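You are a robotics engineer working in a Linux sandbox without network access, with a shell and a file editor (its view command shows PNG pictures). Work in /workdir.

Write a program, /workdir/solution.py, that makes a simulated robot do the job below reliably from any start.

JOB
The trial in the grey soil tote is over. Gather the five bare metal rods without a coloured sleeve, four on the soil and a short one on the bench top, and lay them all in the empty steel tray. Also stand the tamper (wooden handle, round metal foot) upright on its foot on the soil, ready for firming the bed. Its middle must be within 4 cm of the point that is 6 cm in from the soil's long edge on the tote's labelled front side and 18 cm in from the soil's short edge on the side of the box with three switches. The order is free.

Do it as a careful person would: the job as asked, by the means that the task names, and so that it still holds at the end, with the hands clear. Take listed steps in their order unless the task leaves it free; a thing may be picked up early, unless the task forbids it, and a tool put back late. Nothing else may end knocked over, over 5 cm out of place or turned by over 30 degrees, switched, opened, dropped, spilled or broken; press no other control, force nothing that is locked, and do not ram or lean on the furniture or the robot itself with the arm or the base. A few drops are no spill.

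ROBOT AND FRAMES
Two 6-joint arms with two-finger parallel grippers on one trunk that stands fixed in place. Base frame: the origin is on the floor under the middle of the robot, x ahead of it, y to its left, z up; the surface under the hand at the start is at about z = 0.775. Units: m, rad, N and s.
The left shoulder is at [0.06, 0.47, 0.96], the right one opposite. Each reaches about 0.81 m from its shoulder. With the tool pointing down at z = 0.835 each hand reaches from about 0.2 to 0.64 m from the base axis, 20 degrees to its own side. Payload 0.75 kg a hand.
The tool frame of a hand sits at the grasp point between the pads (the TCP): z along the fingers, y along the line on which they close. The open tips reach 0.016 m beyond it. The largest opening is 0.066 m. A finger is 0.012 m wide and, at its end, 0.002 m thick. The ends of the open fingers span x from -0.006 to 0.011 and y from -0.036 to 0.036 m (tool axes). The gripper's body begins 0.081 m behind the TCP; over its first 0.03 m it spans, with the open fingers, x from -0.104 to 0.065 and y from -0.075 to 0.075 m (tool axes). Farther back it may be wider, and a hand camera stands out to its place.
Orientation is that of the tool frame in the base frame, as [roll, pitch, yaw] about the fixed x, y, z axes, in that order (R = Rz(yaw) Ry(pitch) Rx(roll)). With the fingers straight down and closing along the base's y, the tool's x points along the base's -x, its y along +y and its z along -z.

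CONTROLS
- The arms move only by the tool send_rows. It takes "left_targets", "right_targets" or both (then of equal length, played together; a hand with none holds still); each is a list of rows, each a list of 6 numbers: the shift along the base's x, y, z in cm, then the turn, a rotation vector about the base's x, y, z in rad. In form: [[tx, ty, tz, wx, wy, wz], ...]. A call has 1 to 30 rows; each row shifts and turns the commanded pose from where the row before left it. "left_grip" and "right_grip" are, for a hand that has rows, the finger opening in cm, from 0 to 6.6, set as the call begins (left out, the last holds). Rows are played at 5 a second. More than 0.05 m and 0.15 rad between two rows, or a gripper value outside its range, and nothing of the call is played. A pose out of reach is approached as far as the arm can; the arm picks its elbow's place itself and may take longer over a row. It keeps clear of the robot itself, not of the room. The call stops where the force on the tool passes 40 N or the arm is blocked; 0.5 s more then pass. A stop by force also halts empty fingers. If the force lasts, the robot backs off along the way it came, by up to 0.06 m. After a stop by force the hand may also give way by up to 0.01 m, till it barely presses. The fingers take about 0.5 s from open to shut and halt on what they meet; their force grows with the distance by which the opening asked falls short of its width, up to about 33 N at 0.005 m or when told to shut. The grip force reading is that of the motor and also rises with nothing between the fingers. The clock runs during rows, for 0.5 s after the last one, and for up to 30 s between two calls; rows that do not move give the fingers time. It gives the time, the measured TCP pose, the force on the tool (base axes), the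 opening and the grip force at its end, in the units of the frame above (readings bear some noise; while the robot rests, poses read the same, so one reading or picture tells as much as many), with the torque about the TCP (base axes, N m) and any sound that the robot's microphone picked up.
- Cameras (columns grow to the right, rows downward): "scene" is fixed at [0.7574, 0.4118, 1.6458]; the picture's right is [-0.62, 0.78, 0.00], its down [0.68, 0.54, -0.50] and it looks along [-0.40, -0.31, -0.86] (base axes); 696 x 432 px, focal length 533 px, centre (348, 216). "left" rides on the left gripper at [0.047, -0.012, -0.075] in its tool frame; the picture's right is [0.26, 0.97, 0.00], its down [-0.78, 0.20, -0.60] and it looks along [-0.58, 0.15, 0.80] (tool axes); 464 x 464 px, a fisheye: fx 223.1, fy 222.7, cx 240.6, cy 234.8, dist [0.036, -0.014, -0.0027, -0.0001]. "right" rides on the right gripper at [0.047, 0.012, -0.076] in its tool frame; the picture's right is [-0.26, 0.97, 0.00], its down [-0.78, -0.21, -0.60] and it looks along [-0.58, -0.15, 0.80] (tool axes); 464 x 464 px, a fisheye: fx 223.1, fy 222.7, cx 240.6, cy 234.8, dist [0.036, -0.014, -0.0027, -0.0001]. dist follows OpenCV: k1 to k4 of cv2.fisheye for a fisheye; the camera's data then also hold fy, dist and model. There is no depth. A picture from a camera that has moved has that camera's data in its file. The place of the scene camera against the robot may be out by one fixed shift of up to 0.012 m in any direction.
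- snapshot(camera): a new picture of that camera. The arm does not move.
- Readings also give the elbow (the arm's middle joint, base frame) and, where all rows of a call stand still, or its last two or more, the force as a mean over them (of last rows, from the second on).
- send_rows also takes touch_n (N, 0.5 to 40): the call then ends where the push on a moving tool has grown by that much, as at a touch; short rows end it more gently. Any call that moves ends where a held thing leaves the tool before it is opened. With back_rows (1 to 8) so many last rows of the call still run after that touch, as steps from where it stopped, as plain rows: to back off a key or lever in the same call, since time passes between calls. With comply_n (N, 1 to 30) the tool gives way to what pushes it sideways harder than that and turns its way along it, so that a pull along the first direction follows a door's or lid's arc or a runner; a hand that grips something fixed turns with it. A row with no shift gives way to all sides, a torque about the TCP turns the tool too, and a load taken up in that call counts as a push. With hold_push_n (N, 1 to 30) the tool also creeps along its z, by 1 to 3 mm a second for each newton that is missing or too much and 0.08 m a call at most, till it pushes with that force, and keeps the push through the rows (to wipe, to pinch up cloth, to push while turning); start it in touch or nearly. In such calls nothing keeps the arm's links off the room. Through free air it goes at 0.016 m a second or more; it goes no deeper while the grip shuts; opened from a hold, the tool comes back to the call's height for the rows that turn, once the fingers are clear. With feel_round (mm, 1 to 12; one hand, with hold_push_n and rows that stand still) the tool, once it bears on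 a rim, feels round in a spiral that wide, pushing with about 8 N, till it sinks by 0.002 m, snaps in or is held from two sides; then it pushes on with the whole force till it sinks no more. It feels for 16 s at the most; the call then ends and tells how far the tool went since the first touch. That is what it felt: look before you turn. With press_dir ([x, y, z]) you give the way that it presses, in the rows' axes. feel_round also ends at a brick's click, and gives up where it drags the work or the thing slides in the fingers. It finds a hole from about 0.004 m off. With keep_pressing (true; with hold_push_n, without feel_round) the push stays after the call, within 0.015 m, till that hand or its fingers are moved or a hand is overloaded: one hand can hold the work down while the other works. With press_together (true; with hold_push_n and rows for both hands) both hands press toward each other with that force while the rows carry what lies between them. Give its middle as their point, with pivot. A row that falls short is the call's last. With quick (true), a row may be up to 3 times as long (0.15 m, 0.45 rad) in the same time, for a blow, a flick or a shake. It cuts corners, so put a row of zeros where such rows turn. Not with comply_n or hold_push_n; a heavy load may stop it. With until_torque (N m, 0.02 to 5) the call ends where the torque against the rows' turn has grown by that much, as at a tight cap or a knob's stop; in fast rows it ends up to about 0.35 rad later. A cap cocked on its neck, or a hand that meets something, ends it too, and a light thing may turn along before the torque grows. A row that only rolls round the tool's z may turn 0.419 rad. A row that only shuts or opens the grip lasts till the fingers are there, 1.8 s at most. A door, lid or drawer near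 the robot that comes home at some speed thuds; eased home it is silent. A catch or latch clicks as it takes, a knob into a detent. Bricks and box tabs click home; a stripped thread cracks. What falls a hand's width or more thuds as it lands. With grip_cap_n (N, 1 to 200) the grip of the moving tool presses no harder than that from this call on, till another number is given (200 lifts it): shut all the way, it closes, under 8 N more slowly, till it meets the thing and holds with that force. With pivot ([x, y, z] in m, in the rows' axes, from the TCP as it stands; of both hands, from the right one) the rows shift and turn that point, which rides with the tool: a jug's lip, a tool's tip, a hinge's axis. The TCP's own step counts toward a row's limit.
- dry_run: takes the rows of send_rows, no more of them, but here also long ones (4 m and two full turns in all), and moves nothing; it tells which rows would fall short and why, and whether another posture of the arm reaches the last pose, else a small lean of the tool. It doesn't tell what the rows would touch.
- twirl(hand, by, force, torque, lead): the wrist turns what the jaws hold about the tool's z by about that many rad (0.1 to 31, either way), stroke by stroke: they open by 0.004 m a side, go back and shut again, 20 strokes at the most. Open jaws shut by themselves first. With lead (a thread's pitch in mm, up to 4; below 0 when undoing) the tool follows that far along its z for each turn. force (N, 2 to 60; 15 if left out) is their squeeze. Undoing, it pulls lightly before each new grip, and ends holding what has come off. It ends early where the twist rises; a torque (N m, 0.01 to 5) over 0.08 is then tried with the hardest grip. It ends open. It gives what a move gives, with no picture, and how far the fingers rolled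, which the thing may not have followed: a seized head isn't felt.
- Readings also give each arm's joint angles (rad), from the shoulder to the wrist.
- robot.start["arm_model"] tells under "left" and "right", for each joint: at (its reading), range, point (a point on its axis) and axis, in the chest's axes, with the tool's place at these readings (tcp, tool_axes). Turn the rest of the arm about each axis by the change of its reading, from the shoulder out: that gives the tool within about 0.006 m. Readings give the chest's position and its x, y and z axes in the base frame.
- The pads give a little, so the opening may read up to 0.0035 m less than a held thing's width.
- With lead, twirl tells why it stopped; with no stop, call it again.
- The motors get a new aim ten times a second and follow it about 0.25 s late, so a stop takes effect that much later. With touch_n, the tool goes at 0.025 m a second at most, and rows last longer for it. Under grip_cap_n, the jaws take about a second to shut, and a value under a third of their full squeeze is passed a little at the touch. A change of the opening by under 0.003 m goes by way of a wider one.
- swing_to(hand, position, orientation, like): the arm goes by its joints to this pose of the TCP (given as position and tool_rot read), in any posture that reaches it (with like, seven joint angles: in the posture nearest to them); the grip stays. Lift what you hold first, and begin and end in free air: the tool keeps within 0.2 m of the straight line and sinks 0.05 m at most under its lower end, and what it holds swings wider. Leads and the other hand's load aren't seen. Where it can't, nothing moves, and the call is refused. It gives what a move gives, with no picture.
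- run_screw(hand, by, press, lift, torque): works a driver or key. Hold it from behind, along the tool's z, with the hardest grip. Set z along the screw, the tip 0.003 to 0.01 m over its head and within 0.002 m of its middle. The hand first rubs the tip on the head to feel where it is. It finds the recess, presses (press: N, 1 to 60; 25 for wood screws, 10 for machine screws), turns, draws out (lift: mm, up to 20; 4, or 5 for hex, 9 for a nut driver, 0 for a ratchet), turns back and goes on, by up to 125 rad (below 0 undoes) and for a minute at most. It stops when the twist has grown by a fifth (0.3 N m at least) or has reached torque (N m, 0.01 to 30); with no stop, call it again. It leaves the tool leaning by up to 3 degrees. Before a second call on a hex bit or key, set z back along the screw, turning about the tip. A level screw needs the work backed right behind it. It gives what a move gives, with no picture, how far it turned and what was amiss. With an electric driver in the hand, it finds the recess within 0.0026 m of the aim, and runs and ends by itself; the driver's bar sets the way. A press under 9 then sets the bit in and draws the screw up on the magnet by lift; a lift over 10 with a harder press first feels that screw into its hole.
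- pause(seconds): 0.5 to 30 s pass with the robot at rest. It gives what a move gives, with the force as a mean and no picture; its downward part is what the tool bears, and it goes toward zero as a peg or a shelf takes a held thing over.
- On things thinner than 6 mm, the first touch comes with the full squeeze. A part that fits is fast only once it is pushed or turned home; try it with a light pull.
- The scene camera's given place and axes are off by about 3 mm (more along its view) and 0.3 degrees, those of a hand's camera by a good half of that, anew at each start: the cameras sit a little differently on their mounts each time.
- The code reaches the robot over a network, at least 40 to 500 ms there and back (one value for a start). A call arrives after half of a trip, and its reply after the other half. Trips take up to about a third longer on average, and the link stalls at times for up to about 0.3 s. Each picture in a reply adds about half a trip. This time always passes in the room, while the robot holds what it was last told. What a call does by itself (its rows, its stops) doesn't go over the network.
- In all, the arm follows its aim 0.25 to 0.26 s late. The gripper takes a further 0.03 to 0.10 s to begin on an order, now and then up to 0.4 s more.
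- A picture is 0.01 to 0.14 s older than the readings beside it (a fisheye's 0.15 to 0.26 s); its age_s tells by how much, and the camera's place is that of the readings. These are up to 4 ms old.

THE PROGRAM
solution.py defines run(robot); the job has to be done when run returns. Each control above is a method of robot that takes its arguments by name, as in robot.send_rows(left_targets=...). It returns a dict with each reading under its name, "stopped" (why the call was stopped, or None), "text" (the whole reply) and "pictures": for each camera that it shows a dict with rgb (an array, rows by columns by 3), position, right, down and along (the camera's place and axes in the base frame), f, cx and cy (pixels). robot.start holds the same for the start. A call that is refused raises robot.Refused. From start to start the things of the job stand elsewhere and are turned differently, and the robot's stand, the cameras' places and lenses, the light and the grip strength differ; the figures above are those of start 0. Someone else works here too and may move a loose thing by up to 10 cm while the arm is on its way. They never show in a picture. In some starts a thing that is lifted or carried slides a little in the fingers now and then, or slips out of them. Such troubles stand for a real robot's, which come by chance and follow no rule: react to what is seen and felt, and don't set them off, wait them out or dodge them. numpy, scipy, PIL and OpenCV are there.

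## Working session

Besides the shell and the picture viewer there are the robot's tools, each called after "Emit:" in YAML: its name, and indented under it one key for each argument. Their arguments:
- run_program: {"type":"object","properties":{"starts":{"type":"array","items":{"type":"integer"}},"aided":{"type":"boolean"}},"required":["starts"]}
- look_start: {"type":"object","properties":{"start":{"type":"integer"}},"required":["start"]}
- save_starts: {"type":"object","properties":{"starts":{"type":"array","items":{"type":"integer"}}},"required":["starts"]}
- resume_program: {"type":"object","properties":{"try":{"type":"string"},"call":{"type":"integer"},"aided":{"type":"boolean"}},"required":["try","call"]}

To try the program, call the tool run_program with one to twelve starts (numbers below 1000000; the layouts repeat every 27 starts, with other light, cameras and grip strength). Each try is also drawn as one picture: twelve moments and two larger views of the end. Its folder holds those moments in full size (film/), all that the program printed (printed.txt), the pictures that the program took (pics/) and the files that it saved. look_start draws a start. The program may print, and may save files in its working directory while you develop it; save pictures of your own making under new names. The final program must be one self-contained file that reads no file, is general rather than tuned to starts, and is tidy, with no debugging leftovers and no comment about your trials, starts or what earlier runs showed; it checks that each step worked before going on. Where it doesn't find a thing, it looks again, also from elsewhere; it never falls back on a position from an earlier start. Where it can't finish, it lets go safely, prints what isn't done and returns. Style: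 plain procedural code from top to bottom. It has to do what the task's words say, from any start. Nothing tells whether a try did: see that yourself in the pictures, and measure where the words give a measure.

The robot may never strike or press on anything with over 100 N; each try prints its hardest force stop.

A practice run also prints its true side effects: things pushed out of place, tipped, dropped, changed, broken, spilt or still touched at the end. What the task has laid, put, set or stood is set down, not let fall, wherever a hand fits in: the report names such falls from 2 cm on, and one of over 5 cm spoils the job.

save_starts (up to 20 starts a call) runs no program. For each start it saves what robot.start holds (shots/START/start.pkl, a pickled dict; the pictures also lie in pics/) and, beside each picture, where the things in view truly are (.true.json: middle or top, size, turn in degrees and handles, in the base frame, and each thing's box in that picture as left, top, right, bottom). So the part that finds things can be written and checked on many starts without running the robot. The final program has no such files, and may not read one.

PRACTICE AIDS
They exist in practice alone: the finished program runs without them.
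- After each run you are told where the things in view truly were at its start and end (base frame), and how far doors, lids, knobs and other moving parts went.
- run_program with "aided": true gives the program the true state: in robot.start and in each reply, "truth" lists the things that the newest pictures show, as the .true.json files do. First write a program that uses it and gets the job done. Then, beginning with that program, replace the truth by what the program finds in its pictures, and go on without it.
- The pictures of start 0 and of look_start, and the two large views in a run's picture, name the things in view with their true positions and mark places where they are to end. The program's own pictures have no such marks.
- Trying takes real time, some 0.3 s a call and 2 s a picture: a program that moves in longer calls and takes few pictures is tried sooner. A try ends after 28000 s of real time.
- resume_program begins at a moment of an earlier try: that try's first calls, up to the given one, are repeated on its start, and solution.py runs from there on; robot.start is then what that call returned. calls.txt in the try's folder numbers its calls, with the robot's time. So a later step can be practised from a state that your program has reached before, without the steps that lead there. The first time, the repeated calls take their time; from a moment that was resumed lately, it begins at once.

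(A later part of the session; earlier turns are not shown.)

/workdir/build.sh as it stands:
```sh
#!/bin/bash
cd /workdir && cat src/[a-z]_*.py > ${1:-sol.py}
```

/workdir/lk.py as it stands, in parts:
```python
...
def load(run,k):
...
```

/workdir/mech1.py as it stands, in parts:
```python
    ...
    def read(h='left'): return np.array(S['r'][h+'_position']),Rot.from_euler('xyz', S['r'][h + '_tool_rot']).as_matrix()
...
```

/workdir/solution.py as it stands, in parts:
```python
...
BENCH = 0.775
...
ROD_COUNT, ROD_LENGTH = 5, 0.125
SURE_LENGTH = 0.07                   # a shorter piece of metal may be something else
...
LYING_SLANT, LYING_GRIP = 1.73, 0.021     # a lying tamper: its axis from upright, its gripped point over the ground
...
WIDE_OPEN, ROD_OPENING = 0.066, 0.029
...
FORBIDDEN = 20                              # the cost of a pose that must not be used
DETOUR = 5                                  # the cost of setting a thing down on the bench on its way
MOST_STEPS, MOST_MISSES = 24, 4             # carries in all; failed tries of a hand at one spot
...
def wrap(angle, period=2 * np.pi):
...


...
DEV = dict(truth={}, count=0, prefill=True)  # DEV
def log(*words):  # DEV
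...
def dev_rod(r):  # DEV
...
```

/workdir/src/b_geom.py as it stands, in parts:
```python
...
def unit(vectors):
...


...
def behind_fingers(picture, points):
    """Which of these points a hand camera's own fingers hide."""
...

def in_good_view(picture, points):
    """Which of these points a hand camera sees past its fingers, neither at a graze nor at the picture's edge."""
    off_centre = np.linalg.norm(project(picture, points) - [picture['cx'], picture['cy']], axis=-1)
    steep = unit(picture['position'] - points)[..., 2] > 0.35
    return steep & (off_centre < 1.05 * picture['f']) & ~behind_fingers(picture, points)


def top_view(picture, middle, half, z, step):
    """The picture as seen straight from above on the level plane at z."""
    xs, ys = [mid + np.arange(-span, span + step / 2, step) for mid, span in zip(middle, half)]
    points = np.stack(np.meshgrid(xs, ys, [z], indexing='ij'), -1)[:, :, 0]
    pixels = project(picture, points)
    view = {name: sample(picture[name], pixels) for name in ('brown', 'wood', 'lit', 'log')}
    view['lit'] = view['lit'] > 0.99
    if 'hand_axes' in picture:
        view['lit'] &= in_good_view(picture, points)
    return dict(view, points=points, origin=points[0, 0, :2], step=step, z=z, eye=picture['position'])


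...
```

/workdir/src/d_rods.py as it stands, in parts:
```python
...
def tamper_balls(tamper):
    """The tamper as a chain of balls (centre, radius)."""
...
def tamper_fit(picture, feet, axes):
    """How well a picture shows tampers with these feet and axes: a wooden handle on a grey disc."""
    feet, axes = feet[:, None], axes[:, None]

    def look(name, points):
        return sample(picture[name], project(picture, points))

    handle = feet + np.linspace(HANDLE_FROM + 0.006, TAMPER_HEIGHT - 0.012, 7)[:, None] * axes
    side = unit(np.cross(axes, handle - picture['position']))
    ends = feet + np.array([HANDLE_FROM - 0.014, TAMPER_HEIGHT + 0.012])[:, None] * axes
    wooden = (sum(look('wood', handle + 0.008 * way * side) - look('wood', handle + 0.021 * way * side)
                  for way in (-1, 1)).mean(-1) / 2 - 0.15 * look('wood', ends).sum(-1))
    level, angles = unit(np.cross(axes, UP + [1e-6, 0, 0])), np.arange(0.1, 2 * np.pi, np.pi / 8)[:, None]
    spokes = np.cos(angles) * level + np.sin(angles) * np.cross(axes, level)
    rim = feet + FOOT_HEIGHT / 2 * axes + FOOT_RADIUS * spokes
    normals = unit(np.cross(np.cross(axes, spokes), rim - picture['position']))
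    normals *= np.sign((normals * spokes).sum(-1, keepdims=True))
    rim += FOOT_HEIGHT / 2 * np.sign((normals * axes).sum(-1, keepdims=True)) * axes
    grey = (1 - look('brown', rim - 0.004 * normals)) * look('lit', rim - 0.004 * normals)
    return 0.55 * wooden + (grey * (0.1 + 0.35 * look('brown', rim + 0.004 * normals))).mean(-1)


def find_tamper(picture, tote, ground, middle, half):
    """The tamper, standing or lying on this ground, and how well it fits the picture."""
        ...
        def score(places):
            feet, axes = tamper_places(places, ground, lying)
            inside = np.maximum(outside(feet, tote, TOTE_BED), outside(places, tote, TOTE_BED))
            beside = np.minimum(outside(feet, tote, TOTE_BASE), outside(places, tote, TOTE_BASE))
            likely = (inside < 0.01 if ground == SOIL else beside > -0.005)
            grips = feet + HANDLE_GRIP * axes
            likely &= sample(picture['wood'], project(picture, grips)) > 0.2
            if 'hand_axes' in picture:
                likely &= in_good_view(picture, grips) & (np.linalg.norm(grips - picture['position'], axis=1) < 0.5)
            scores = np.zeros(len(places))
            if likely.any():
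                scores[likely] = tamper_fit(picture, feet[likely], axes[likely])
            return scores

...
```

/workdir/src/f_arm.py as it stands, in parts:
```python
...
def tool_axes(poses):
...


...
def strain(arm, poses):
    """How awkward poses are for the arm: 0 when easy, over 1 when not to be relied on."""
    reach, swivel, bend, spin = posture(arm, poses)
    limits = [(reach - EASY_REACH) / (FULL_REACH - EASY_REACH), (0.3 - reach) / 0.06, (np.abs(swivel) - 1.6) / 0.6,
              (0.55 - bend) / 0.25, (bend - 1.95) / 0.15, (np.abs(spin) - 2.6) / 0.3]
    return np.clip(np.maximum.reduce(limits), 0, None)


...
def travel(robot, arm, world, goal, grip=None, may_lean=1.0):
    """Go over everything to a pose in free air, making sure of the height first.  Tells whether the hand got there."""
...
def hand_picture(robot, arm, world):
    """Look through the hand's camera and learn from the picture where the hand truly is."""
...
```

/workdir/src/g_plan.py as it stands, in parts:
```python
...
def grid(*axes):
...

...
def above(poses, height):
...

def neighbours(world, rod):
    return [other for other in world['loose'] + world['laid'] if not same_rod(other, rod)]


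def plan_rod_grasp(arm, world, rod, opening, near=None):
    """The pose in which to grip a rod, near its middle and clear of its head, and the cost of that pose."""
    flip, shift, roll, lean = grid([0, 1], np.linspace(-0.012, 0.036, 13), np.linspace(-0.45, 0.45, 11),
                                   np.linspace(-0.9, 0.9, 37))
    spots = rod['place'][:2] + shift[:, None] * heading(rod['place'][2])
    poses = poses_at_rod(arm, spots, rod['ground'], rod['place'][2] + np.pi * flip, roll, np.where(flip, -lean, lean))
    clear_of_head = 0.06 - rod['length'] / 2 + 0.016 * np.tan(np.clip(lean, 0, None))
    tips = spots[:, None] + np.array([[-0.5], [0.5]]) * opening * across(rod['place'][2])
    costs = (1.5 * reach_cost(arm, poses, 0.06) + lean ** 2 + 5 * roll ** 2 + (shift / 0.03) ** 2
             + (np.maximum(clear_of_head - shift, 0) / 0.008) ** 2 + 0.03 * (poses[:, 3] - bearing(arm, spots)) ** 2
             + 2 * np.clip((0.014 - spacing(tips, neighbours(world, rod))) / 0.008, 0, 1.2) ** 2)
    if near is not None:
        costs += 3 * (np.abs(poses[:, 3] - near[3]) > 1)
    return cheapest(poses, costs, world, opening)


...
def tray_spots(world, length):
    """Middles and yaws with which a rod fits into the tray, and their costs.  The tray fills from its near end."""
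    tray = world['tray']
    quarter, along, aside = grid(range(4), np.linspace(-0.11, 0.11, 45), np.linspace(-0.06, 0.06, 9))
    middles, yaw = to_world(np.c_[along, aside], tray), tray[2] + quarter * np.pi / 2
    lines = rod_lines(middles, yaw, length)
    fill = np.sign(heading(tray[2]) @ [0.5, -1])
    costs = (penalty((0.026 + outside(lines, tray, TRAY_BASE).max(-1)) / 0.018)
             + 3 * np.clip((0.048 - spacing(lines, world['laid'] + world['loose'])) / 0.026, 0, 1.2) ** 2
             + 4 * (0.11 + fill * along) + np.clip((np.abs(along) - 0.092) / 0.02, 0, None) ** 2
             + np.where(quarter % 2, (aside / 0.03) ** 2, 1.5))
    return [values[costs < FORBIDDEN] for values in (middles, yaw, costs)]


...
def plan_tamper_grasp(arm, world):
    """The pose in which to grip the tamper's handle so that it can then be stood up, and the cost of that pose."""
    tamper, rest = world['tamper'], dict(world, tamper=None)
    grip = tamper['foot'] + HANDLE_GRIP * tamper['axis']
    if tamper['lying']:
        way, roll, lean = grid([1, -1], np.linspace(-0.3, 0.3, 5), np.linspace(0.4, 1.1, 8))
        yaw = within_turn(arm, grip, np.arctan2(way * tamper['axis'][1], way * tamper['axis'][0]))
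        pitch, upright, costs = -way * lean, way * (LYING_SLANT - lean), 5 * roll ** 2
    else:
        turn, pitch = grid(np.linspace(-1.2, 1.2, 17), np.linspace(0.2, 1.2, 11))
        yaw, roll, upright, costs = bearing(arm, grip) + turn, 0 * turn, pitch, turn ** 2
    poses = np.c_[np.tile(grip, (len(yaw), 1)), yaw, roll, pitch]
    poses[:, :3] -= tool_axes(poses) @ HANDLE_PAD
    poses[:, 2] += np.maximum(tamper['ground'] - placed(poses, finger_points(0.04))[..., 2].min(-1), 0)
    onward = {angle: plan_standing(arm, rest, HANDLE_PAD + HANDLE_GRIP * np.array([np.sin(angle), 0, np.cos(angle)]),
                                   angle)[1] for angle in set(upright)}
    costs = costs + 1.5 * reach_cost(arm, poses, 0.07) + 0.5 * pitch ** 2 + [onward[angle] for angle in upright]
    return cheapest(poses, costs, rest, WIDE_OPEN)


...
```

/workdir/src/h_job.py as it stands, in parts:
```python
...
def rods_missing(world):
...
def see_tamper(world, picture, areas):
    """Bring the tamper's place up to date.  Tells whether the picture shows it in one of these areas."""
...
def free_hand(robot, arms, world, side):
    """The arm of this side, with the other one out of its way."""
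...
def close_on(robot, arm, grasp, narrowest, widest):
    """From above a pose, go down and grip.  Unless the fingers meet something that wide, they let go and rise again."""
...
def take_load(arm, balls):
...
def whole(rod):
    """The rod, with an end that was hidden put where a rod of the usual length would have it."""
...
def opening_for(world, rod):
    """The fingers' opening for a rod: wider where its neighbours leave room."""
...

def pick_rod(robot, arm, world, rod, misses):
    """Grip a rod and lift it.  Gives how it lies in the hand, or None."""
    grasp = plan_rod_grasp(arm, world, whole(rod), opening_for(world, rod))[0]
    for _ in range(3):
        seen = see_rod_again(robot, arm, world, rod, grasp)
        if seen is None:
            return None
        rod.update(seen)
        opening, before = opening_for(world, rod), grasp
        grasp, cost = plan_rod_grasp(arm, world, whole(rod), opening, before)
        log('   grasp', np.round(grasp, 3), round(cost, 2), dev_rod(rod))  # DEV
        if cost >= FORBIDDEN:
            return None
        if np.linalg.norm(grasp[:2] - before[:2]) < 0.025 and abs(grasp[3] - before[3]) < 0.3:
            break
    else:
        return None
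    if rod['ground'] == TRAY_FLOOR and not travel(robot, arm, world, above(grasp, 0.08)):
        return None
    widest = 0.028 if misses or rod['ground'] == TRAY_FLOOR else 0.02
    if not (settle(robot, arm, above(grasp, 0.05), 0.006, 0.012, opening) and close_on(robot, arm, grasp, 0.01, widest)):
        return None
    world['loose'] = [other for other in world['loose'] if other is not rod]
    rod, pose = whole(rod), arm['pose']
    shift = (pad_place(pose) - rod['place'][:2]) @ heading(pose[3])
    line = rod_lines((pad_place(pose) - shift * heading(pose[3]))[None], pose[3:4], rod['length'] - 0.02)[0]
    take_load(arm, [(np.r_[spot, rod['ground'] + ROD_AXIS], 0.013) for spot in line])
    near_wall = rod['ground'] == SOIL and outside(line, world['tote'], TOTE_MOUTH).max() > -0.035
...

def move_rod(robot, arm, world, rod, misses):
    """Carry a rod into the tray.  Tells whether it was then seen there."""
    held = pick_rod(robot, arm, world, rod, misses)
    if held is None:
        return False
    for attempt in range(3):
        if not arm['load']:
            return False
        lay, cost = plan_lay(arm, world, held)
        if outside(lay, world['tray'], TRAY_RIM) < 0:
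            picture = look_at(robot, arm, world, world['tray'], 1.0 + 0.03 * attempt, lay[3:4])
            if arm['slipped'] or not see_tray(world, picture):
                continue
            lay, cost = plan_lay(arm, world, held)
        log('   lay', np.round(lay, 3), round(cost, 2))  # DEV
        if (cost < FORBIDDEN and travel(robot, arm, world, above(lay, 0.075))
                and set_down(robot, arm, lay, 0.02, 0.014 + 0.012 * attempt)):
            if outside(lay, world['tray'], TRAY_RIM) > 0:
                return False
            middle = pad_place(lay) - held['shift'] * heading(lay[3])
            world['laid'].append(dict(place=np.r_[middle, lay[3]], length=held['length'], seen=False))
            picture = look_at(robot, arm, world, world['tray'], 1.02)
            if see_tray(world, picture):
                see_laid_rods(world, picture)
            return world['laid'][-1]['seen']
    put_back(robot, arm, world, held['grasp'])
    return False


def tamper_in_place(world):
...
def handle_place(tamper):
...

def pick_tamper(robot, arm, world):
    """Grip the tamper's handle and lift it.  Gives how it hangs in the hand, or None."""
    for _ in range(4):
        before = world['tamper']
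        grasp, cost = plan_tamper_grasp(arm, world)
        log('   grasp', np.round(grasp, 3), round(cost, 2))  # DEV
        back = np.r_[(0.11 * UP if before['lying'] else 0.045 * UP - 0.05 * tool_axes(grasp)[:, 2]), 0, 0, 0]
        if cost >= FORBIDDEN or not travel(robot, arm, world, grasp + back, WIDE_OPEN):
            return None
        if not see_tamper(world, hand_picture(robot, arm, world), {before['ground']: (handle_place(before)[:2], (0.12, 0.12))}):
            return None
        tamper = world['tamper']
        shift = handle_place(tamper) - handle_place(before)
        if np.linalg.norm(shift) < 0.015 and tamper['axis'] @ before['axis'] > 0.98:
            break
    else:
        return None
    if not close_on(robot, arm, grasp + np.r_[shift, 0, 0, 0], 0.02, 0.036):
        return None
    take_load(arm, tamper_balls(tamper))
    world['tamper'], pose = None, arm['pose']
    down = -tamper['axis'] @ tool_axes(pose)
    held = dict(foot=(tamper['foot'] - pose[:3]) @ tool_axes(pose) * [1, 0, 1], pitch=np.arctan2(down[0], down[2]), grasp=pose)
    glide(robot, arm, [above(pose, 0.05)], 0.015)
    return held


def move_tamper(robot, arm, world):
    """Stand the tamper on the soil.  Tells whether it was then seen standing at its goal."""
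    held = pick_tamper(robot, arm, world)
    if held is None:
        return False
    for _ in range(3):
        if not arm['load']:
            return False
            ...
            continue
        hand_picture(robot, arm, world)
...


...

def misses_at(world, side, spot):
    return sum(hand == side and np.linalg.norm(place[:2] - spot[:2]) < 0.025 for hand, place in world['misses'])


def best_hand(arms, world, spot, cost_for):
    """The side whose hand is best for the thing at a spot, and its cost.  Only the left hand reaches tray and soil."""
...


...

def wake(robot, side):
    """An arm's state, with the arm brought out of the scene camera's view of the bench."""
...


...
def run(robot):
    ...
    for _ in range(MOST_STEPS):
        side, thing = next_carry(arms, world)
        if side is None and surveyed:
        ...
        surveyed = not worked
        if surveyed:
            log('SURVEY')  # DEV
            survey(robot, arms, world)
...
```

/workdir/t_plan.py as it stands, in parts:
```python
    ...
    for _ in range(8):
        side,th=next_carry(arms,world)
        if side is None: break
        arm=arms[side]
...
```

View /workdir/v/a.png

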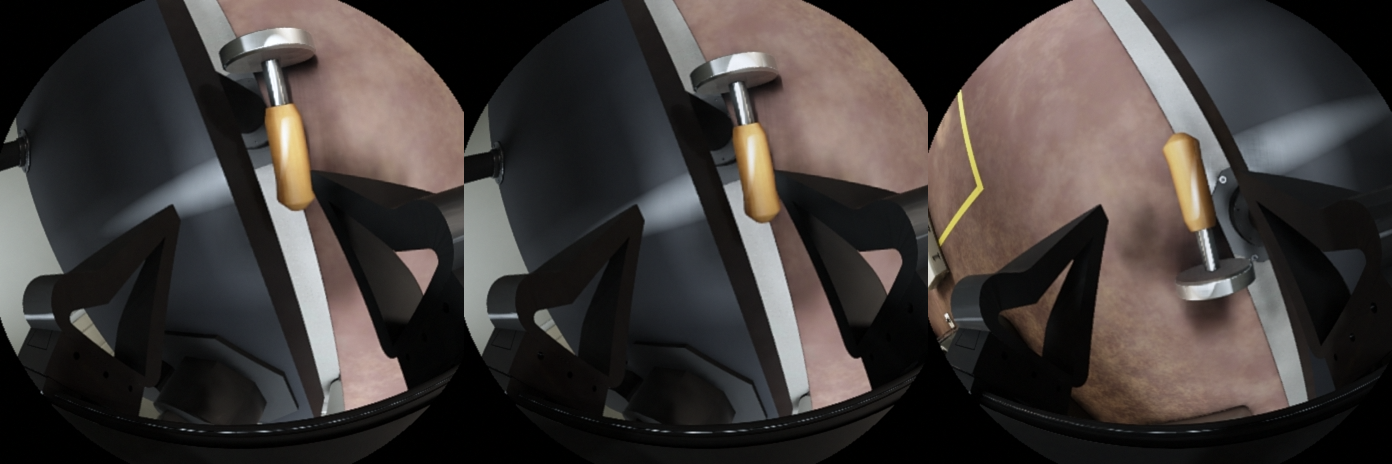

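```bash
cd /workdir && python3 - <<'EOF'
s=open('src/d_rods.py').read()
s=s.replace("""                likely &= in_good_view(picture, grips) & (np.linalg.norm(grips - picture['position'], axis=1) < 0.5)
""","""                likely &= np.linalg.norm(grips - picture['position'], axis=1) < 0.5
""")
s=s.replace("""    grey = (1 - look('brown', rim - 0.004 * normals)) * look('lit', rim - 0.004 * normals)
""","""    grey = (1 - look('brown', rim - 0.004 * normals)) * look('lit', rim - 0.004 * normals)
    if 'hand_axes' in picture:
        grey *= ~behind_fingers(picture, rim)
""")
open('src/d_rods.py','w').write(s)
s=open('src/b_geom.py').read()
old=s[s.index("def in_good_view("):s.index("def top_view(")]
s=s.replace(old,"")
s=s.replace("        view['lit'] &= in_good_view(picture, points)\n","""        view['lit'] &= ~behind_fingers(picture, points) & (unit(picture['position'] - points)[..., 2] > 0.35)
        view['lit'] &= np.linalg.norm(pixels - [picture['cx'], picture['cy']], axis=-1) < 1.05 * picture['f']
""")
open('src/b_geom.py','w').write(s)
s=open('src/f_arm.py').read()
s=s.replace("(0.3 - reach) / 0.06","(0.325 - reach) / 0.06")
open('src/f_arm.py','w').write(s)

s=open('src/g_plan.py').read()
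s=s.replace('''def neighbours(world, rod):''','''def misses_near(world, side, spot):
    """The grasps with which a hand has failed at this spot."""
    return [grasp for hand, place, grasp in world['misses'] if hand == side and np.linalg.norm(place[:2] - spot[:2]) < 0.025]


def tried_cost(arm, world, spot, poses):
    """The cost of poses for being like those that have failed at this spot."""
    return sum(2 * np.exp(-(((poses[:, 3:] - grasp[3:]) / 0.15) ** 2).sum(1)) for grasp in misses_near(world, arm['side'], spot))


def neighbours(world, rod):''')
s=s.replace("""/ 0.008, 0, 1.2) ** 2)
    if near""","""/ 0.008, 0, 1.2) ** 2
             + tried_cost(arm, world, rod['place'], poses))
    if near""")
s=s.replace("way, roll, lean = grid([1, -1], np.linspace(-0.3, 0.3, 5), np.linspace(0.4, 1.1, 8))","way, roll, lean = grid([1, -1], np.linspace(-0.6, 0.6, 13), np.linspace(0.2, 1.1, 10))")
s=s.replace("way * (LYING_SLANT - lean), 5 * roll ** 2","way * (LYING_SLANT - lean), 3 * roll ** 2")
s=s.replace("""0.5 * pitch ** 2 + [onward[angle] for angle in upright]
""","""0.5 * pitch ** 2 + [onward[angle] for angle in upright]
    costs += tried_cost(arm, world, tamper['foot'], poses)
""")
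open('src/g_plan.py','w').write(s)

s=open('src/h_job.py').read()
s=s.replace('''def pick_rod(robot, arm, world, rod, misses):
    """Grip a rod and lift it.  Gives how it lies in the hand, or None."""
    grasp = plan_rod_grasp(arm, world, whole(rod), opening_for(world, rod))[0]
''','''def pick_rod(robot, arm, world, rod, grasp):
    """Grip a rod and lift it.  Gives how it lies in the hand, or None."""
''')
s=s.replace("widest = 0.028 if misses or","widest = 0.028 if misses_near(world, arm['side'], rod['place']) or")
s=s.replace("def move_rod(robot, arm, world, rod, misses):","def move_rod(robot, arm, world, rod, grasp):").replace("pick_rod(robot, arm, world, rod, misses)","pick_rod(robot, arm, world, rod, grasp)")
old=s[s.index("def pick_tamper("):s.index("    take_load(arm, tamper_balls(tamper))")]
new='''def pick_tamper(robot, arm, world, grasp):
    """Grip the tamper's handle and lift it.  Gives how it hangs in the hand, or None."""
    for _ in range(4):
        before = world['tamper']
        if not travel(robot, arm, world, above(grasp, 0.05) - np.r_[0.055 * tool_axes(grasp)[:, 2], 0, 0, 0], WIDE_OPEN):
            return None
        area = {before['ground']: (handle_place(before)[:2], (0.12, 0.12))}
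        if not see_tamper(world, hand_picture(robot, arm, world), area):
            return None
        tamper = world['tamper']
        shift = handle_place(tamper) - handle_place(before)
        if np.linalg.norm(shift) < 0.015 and tamper['axis'] @ before['axis'] > 0.98:
            break
        grasp, cost = plan_tamper_grasp(arm, world)
        log('   grasp', np.round(grasp, 3), round(cost, 2))  # DEV
        if cost >= FORBIDDEN:
            return None
    else:
        return None
    if not close_on(robot, arm, grasp + np.r_[shift, 0, 0, 0], 0.02, 0.036):
        return None
'''
s=s.replace(old,new)
s=s.replace("def move_tamper(robot, arm, world):","def move_tamper(robot, arm, world, grasp):").replace("held = pick_tamper(robot, arm, world)","held = pick_tamper(robot, arm, world, grasp)")
old=s[s.index("def misses_at("):s.index("def wake(")]
new='''def best_hand(arms, world, thing):
    """How to take up a rod or the tamper: cost, side, thing and grasp.  None if neither hand can."""
    ways = []
    for side, detour in (('left', 0), ('right', DETOUR)):
        misses = len(misses_near(world, side, spot_of(thing)))
        if misses < MOST_MISSES and all(way['cost'] > detour for way in ways):
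            if thing is world['tamper']:
                grasp, cost = plan_tamper_grasp(arms[side], world)
            else:
                grasp, cost = plan_rod_grasp(arms[side], world, whole(thing), opening_for(world, thing))
                cost += detour
            if cost < FORBIDDEN:
                ways.append(dict(cost=cost + 2 * misses, side=side, thing=thing, grasp=grasp))
    return min(ways, key=lambda way: way['cost'], default=None)


def next_carry(arms, world):
    """What to carry next: first the rods on the soil, which cover the tamper's goal, then whatever has room round it."""
    rods = [rod for rod in world['loose'] if rod['length'] > SURE_LENGTH or rods_missing(world) > 0]
    rods.sort(key=lambda rod: -rod['strength'] * rod['length'])
    room = (ROD_COUNT - len(world['laid'])) * ('tray' not in world['sought'])
    ways = sorted(filter(None, [best_hand(arms, world, rod) for rod in rods[:room]]), key=lambda way: way['cost'])
    urgent = [way for way in ways if way['thing']['ground'] != BENCH and way['thing']['length'] > SURE_LENGTH]
    if urgent:
        return min(urgent, key=lambda way: way['cost'] - 10 * way['thing']['place'][1])
    if 'tamper' not in world['sought'] and not tamper_in_place(world) and not (ways and ways[0]['cost'] < 1):
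        ways.insert(0, best_hand(arms, world, world['tamper']))
    return next(filter(None, ways), None)


def carry(robot, arms, world, way):
    """Carry one thing.  Tells whether it was then seen in its place."""
    arm, thing = free_hand(robot, arms, world, way['side']), way['thing']
    spot, laid = spot_of(thing), len(world['laid'])
    log('STEP', way['side'], 'tamper' if thing is world['tamper'] else dev_rod(thing), np.round(way['grasp'], 3), round(way['cost'], 2))  # DEV
    if thing is world['tamper']:
        worked = move_tamper(robot, arm, world, way['grasp'])
    else:
        worked = move_rod(robot, arm, world, thing, way['grasp'])
    if not worked and not arm['slipped'] and len(world['laid']) == laid:
        world['misses'].append((way['side'], spot, way['grasp']))
    arm['slipped'] = False
    return worked


'''
s=s.replace(old,new)
s=s.replace('''def best_hand(''','''def spot_of(thing):
    return thing['foot'] if 'foot' in thing else thing['place']


def best_hand(''')
old=s[s.index("        side, thing = next_carry(arms, world)"):s.index("        if surveyed:\n            log('SURVEY')")]
new='''        way = next_carry(arms, world)
        if way is None and surveyed:
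            break
        surveyed = way is None or not carry(robot, arms, world, way)
'''
s=s.replace(old,new)
open('src/h_job.py','w').write(s)
s=open('t_plan.py').read()
s=s.replace("""side,th=next_carry(arms,world)
        if side is None: break""","""way=next_carry(arms,world)
        if way is None: break
        side,th=way['side'],way['thing']""")
open('t_plan.py','w').write(s)
EOF
./build.sh solution.py && ./build.sh && python3 t_plan.py 11 13 && python3 - <<'EOF'
import sys; sys.path.insert(0,'/workdir')
from lk import *
for k in range(4,9):
    d=load('014_start16',k); t=find_tamper(d['picture'],d['world']['tote'],BENCH,(0.215,-0.23),(0.12,0.12)); print(k,t['foot'],t['axis'],t['quality'])
EOF
grep -n "269.1 s\|260.4 s" runs/014_start16/calls.txt; tail -3 runs/014_start16/calls.txt
```

```text
11  | top l c0.2 >-5 y10 c0.6 | thi l c0.4 >90 y11 c0.1 | lon l c0.6 >45 y11 c0.4 | bot l c0.9 >-55 y11 c0.7 | TAM l p0.8 c0.5 L0.564>0.522  | sho l c0.6 r-0.27 p0.30 L0.562 >-100 y11 c1.1 7s
13  | top l c0.2 >-50 y31 c0.4 | thi l c0.4 >-95 y31 c0.2 | lon l c0.6 >0 y31 c0.6 | bot l c0.9 >50 y-148 c1.0 | TAM l p0.5 c0.1 L0.470>0.562  | sho l c0.6 r-0.27 p0.30 L0.562 >95 y31 c1.0 9s
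4 [ 0.228 -0.137  0.812] [-0.127 -0.979 -0.159] 0.7219974994659424
5 [ 0.231 -0.135  0.812] [-0.152 -0.976 -0.159] 0.7244561910629272
6 [ 0.229 -0.134  0.812] [-0.127 -0.979 -0.159] 0.6535245776176453
7 [ 0.239 -0.137  0.812] [-0.272 -0.949 -0.159] 0.682597815990448
8 [ 0.227 -0.135  0.812] [-0.103 -0.982 -0.159] 0.6851696968078613
138:138 260.4 s send_rows
142:142 269.1 s send_rows
173 337.6 s send_rows
174 338.6 s send_rows
175 338.7 s snapshot
```

```bash
cd /workdir && python3 - <<'EOF'
s=open('src/g_plan.py').read()
s=s.replace("""             + 4 * (0.11 + fill * along) + np.clip((np.abs(along) - 0.092) / 0.02, 0, None) ** 2
             + np.where(quarter % 2, (aside / 0.03) ** 2, 1.5))""","""             + 4 * (0.11 + fill * along)
             + np.where(quarter % 2, (aside / 0.03) ** 2 + 0.5 * (wrap(along, 0.048) / 0.024) ** 2, 2))""")
s=s.replace("np.linspace(-0.11, 0.11, 45)","np.linspace(-0.108, 0.108, 55)")
open('src/g_plan.py','w').write(s)
EOF
./build.sh solution.py && ./build.sh && python3 t_plan.py 11 13 17 23
```

```text
11  | top l c0.2 >0 y11 c0.6 | thi l c0.4 >96 y10 c0.1 | lon l c0.6 >48 y11 c0.3 | bot l c0.9 >-47 y11 c0.7 | TAM l p0.8 c0.5 L0.564>0.522  | sho l c0.6 r-0.27 p0.30 L0.562 >-95 y11 c0.9 8s
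13  | top l c0.2 >-48 y31 c0.4 | thi l c0.4 >-96 y31 c0.1 | lon l c0.6 >0 y31 c0.6 | bot l c0.9 >48 y-148 c0.9 | TAM l p0.5 c0.1 L0.470>0.562  | sho l c0.6 r-0.27 p0.30 L0.562 >96 y31 c0.9 9s
17  | top l c0.1 >-100 y-15 c0.1 | thi l c0.2 >-48 y-15 c0.4 | lon l c0.4 >48 y-16 c0.8 | bot l c0.5 >95 y-15 c0.8 | sho l c0.7 r-0.36 p-0.05 L0.545 >0 y-15 c0.4 | TAM l p0.6 c0.2 L0.552>0.525  8s
23  | top l c0.1 >-48 y8 c0.5 | thi l c0.2 >0 y7 c0.6 | lon l c0.4 >-96 y7 c0.1 | bot l c0.5 >48 y7 c0.7 | TAM l p0.4 c0.1 L0.479>0.564  | sho l c0.2 r-0.09 p0.20 L0.560 >96 y8 c0.9 9s
```

Emit:
resume_program:
  try: "014_start16"
  call: 142
  aided: true

```text
start 16: the program ran to its end; ended at 412 s after 78 calls; force stops 0; side effects: tamper tipped; tamper is still touched; tamper was dropped, not set down; soil tamper was let fall 6 cm into its place; picture: runs/015_start16/film.png
truly, at the start (base frame, m): top metal rod middle [0.622, 0.255, 0.856], turned -87.0 degrees; steel tray top [0.371, 0.259, 0.778], turned -90.0 degrees; thick metal rod middle [0.625, 0.201, 0.857], turned -92.0 degrees; long metal rod middle [0.63, 0.14, 0.858], turned -86.0 degrees; bottom metal rod middle [0.626, 0.107, 0.857], turned -91.0 degrees; short metal rod middle [0.394, -0.067, 0.785], turned -90.0 degrees; soil tamper middle [0.245, -0.101, 0.842], turned -175.0 degrees; near soil patch top [0.605, 0.21, 0.848], turned -90.0 degrees; steel tray middle [0.371, 0.259, 0.787], turned -90.0 degrees
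truly, at the end (base frame, m): top metal rod middle [0.375, 0.376, 0.789], turned -92.0 degrees; steel tray top [0.37, 0.252, 0.778], turned -90.0 degrees; thick metal rod middle [0.369, 0.325, 0.791], turned -93.0 degrees; long metal rod middle [0.371, 0.272, 0.79], turned 89.0 degrees; bottom metal rod middle [0.371, 0.214, 0.789], turned 91.0 degrees; short metal rod middle [0.372, 0.161, 0.789], turned -90.0 degrees; soil tamper middle [0.189, -0.174, 0.734], turned 100.0 degrees; near soil patch top [0.605, 0.21, 0.848], turned -90.0 degrees; steel tray middle [0.37, 0.252, 0.787], turned -90.0 degrees
truly, parts that move: high spot switch turns from -18 (shut) to 18 (open) degrees: 18 at the start, 18 to 18 on the way, 18 at the end; light bar switch turns from -18 (shut) to 18 (open) degrees: 18 at the start, 18 to 18 on the way, 18 at the end; low spot switch turns from -18 (shut) to 18 (open) degrees: 18 at the start, 18 to 18 on the way, 18 at the end
Not done: the tamper not stood at its place on the soil.
```

```bash
cd /workdir && tail -n +8 runs/015_start16/log.txt | cut -c1-200 | head -90
```

```text
  271.2 l n2 [ 268  579 1080] [0 0 1] L0.395 F [-4 -2 -9] g65.6   
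   tote [0.741 0.096 0.   ] 0.59
   tray [0.368 0.255 1.58 ] 0.98
   tray [ 0.368  0.255 -1.562] 0.99
   tamper ([ 228. -140.  812.] [-0.13 -0.98 -0.16]) 0.775 0.55
   in tray ['(367 327 177 L125 w0 s0.87 yy g0.778)', '(380 274 0 L125 w0 s0.81 yy g0.778)', '(375 216 0 L125 w0 s0.79 yy g0.778)', '(372 378 177 L125 w0 s0.79 yy g0.778)', '(368 164 0 L125 w0 s0.75 yy
STEP right tamper [ 0.213 -0.239  0.8   -1.7   -0.5   -0.2  ] 6.37
  286.9 r n17 [ 233 -258  898] [-98 -30 -10] L0.329 F [-10  -8   1] g66.3   
      look1 off [-1.9 -7.9 -4.5] slack [-1.6  0.5 -0.5] (18, 19) 
   tamper ([ 230. -138.  812.] [-0.18 -0.97 -0.16]) 0.775 0.64
  290.4 r n6 [ 214 -234  829] [-97 -28 -12] L0.307 F [5 1 7] g66.3   
  291.2 r n2 [ 214 -235  829] [-97 -28 -12] L0.307 F [3 1 7] g66.3   
  291.9 r n2 [ 214 -235  829] [-97 -28 -12] L0.307 F [4 1 6] g66.3   
  292.7 r n2 [ 214 -235  829] [-97 -28 -12] L0.307 F [2 0 6] g66.3   
  293.4 r n2 [ 213 -235  829] [-97 -28 -12] L0.307 F [2 0 7] g66.3   
  294.2 r n5 [ 213 -235  829] [-97 -28 -12] L0.307 F [3 0 6] g66.3   
  295.9 r n6 [ 209 -238  878] [-98 -29 -10] L0.319 F [ -2  -1 -12] g66.3   
SURVEY
  296.9 r n2 [ 210 -238  897] [-98 -29 -10] L0.325 F [ -2  -1 -10] g66.3   
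  300.9 r n17 [ 271 -546 1087] [ 0 -1 -5] L0.407 F [ -7   3 -12] g66.3   
  301.9 r n2 [ 273 -552 1081] [ 0  0 -1] L0.398 F [12 -2  9] g66.3   
   tray [ 0.368  0.255 -1.562] 0.98
   tamper ([ 228. -137.  812.] [-0.13 -0.98 -0.16]) 0.775 0.55
   rod (663 -150 -178 L50 w17 s0.47 yn g0.848)
   in tray ['(367 326 177 L125 w0 s0.87 yy g0.778)', '(382 273 0 L125 w0 s0.81 yy g0.778)', '(374 215 0 L125 w0 s0.79 yy g0.778)', '(371 378 177 L125 w0 s0.78 yy g0.778)', '(369 163 0 L125 w0 s0.75 yy
STEP right tamper [ 0.213 -0.237  0.798 -1.7   -0.3   -0.2  ] 8.82
  310.6 r n17 [ 226 -249  899] [-97 -16  -7] L0.322 F [10  6  1] g66.3   
  311.6 r n2 [ 227 -250  897] [-97 -18 -11] L0.312 F [12 10 -2] g66.3   
      look2 off [-1.7 -6.4 -2.2] slack [-1.6  0.4 -0.5] (23, 26) 
   tamper ([ 221. -133.  812.] [-0.08 -0.98 -0.16]) 0.775 0.73
  314.8 r n6 [ 216 -235  838] [-97 -17 -13] L0.286 F [2 1 7] g66.3   
  315.5 r n2 [ 216 -235  838] [-97 -17 -13] L0.286 F [4 1 7] g66.3   
  316.3 r n2 [ 216 -235  837] [-97 -17 -13] L0.286 F [3 1 7] g66.3   
  317.0 r n2 [ 216 -235  837] [-97 -17 -13] L0.286 F [2 1 7] g66.3   
  317.8 r n2 [ 215 -235  836] [-97 -17 -13] L0.286 F [2 1 6] g66.3   
  318.5 r n6 [ 215 -235  837] [-97 -17 -13] L0.285 F [2 1 7] g66.3   
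  320.3 r n6 [ 211 -238  885] [-98 -18 -11] L0.301 F [ -1   0 -12] g66.3   
SURVEY
  324.4 r n18 [ 270 -544 1087] [ 0 -1 -4] L0.404 F [ -9   5 -10] g66.3   
  325.4 r n2 [ 275 -553 1080] [ 0  0 -1] L0.397 F [12 -3  8] g66.3   
   tray [ 0.368  0.255 -1.562] 0.98
   tamper ([ 228. -139.  812.] [-0.13 -0.98 -0.16]) 0.775 0.57
   rod (663 -150 -176 L50 w17 s0.49 yn g0.848)
   in tray ['(367 326 177 L125 w0 s0.86 yy g0.778)', '(382 273 0 L125 w0 s0.80 yy g0.778)', '(374 215 0 L125 w0 s0.79 yy g0.778)', '(372 378 177 L125 w0 s0.79 yy g0.778)', '(367 163 0 L125 w0 s0.76 yy
STEP right tamper [ 0.213 -0.238  0.801 -1.7   -0.6   -0.4  ] 11.38
  333.3 r n19 [ 235 -263  890] [-98 -34 -18] L0.316 F [14  5 -4] g66.3   
  334.2 r n2 [ 238 -262  893] [-97 -35 -23] L0.309 F [13  6 -3] g66.3   
      look3 off [-6.6 -6.8 -2.9] slack [-1.5  0.9  0.1] (16, 21) 
   tamper ([ 235. -134.  812.] [-0.25 -0.96 -0.16]) 0.775 0.7
  337.8 r n6 [ 211 -229  836] [-96 -33 -25] L0.289 F [6 2 4] g66.3   
          TRUE soil tamper [ 209. -199.  800.  162.  100.]
  338.7 r n2 [ 208 -231  829] [-97 -34 -23] L0.287 F [4 1 5] g66.3   
          TRUE soil tamper [ 189. -175.  735.  102.  162.]
  339.5 r n5 [ 208 -231  829] [-97 -34 -23] L0.287 F [3 1 6] g66.3   
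  341.2 r n6 [ 201 -236  878] [-99 -35 -21] L0.293 F [ -2  -1 -11] g66.3   
SURVEY
  342.4 r n3 [ 203 -235  908] [-99 -40 -16] L0.323 F [-11  -8  -1] g66.3   
  346.6 r n18 [ 272 -546 1076] [ 0 -1 -4] L0.398 F [ -5   3 -10] g66.3   
  347.5 r n2 [ 273 -552 1082] [ 0  0 -1] L0.398 F [12 -3  9] g66.3   
   tray [ 0.368  0.255 -1.562] 0.99
   tamper ([540. 146. 885.] [ 0.99 -0.02 -0.16]) 0.848 0.29
   in tray ['(367 326 177 L125 w0 s0.86 yy g0.778)', '(381 273 0 L125 w0 s0.81 yy g0.778)', '(374 215 0 L125 w0 s0.79 yy g0.778)', '(371 378 177 L125 w0 s0.78 yy g0.778)', '(368 163 0 L125 w0 s0.75 yy
  352.6 l n12 [ 408  256 1050] [-1  1 -5] L0.515 F [-14   9  -8] g65.6   
          TRUE steel tray [370. 252. 787. -90.   0.]
      look4 off [-1.2  6.   3.5] slack [1.2 1.7 3.4] (138, 145) 
   tamper ([554.  69. 848.] [0. 0. 1.]) 0.848 0.3
   in tray ['(371 328 177 L125 w0 s0.91 yy g0.778)', '(388 275 0 L125 w0 s0.84 yy g0.778)', '(370 163 0 L125 w0 s0.81 yy g0.778)', '(388 377 174 L125 w0 s0.80 yy g0.778)', '(391 215 0 L125 w0 s0.76 yy
  360.2 l n16 [ 534  279 1048] [86  0 -2] L0.579 F [-25   9 -10] g65.6   
          TRUE soil probe [610. 550. 785.   0.   0.]
          TRUE hand rake [843. 495. 796.   0.   0.]
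      look5 off [-1.   0.5  1.9] slack [1.4 1.8 3.6] (147, 149) 
   tamper ([545. 135. 885.] [ 0.99 -0.02 -0.16]) 0.848 0.31
   in tray ['(371 327 174 L125 w0 s0.94 yy g0.778)', '(373 163 0 L125 w0 s0.90 yy g0.778)', '(384 274 0 L125 w0 s0.90 yy g0.778)', '(385 215 0 L125 w0 s0.90 yy g0.778)'] [True, True, True, False, True
  366.5 l n10 [ 362   68 1049] [86 -1 -5] L0.561 F [-13  16 -11] g65.6   
      look6 off [0.7 3.1 0.9] slack [1.2 1.8 3.5] (193, 203) 
   tamper ([560. 109. 848.] [0. 0. 1.]) 0.848 0.27
  373.0 l n14 [ 432  392 1042] [  0   1 -12] L0.500 F [ 5 -2 -3] g65.6   
  374.2 l n3 [ 433  397 1052] [ 0  0 -6] L0.491 F [18 -4  6] g65.6   
      look7 off [-0.8  5.7  3.1] slack [1.1 1.9 3.5] (46, 52) 
   tamper ([439. 179. 812.] [ 0.94 -0.29 -0.16]) 0.775 0.32
   in tray ['(369 327 177 L125 w0 s0.93 yy g0.778)', '(376 378 177 L125 w0 s0.91 yy g0.778)', '(365 274 0 L125 w0 s0.85 yy g0.778)', '(374 214 0 L125 w0 s0.82 yy g0.778)', '(368 162 0 L125 w0 s0.82 yy
  379.3 l n6 [ 332  515 1080] [ 0 -1 -2] L0.420 F [15  0  5] g65.6   
  380.6 l n4 [ 267  582 1079] [ 0 -1  0] L0.390 F [12  5  6] g65.6   
  383.4 r n11 [ 427 -256 1050] [ 0 -1 -4] L0.532 F [-18 -11 -10] g66.3   
          TRUE rod rack [ 740. -430.  796.  -90.    0.]
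      look8 off [-1.4  0.3  0.1] slack [-3.8  0.5  0.4] (369, 375) 
   tamper ([ 662. -156.  848.] [0. 0. 1.]) 0.848 0.34
  389.2 r n10 [ 429 -549 1049] [ 0  1 -8] L0.497 F [-15   4 -10] g66.3   
          TRUE weighing cup [ 780. -660.  815.  -90.    0.]
      look9 off [-4.2  0.3  1.1] slack [-3.5  0.3  0.5] (405, 416) 
```

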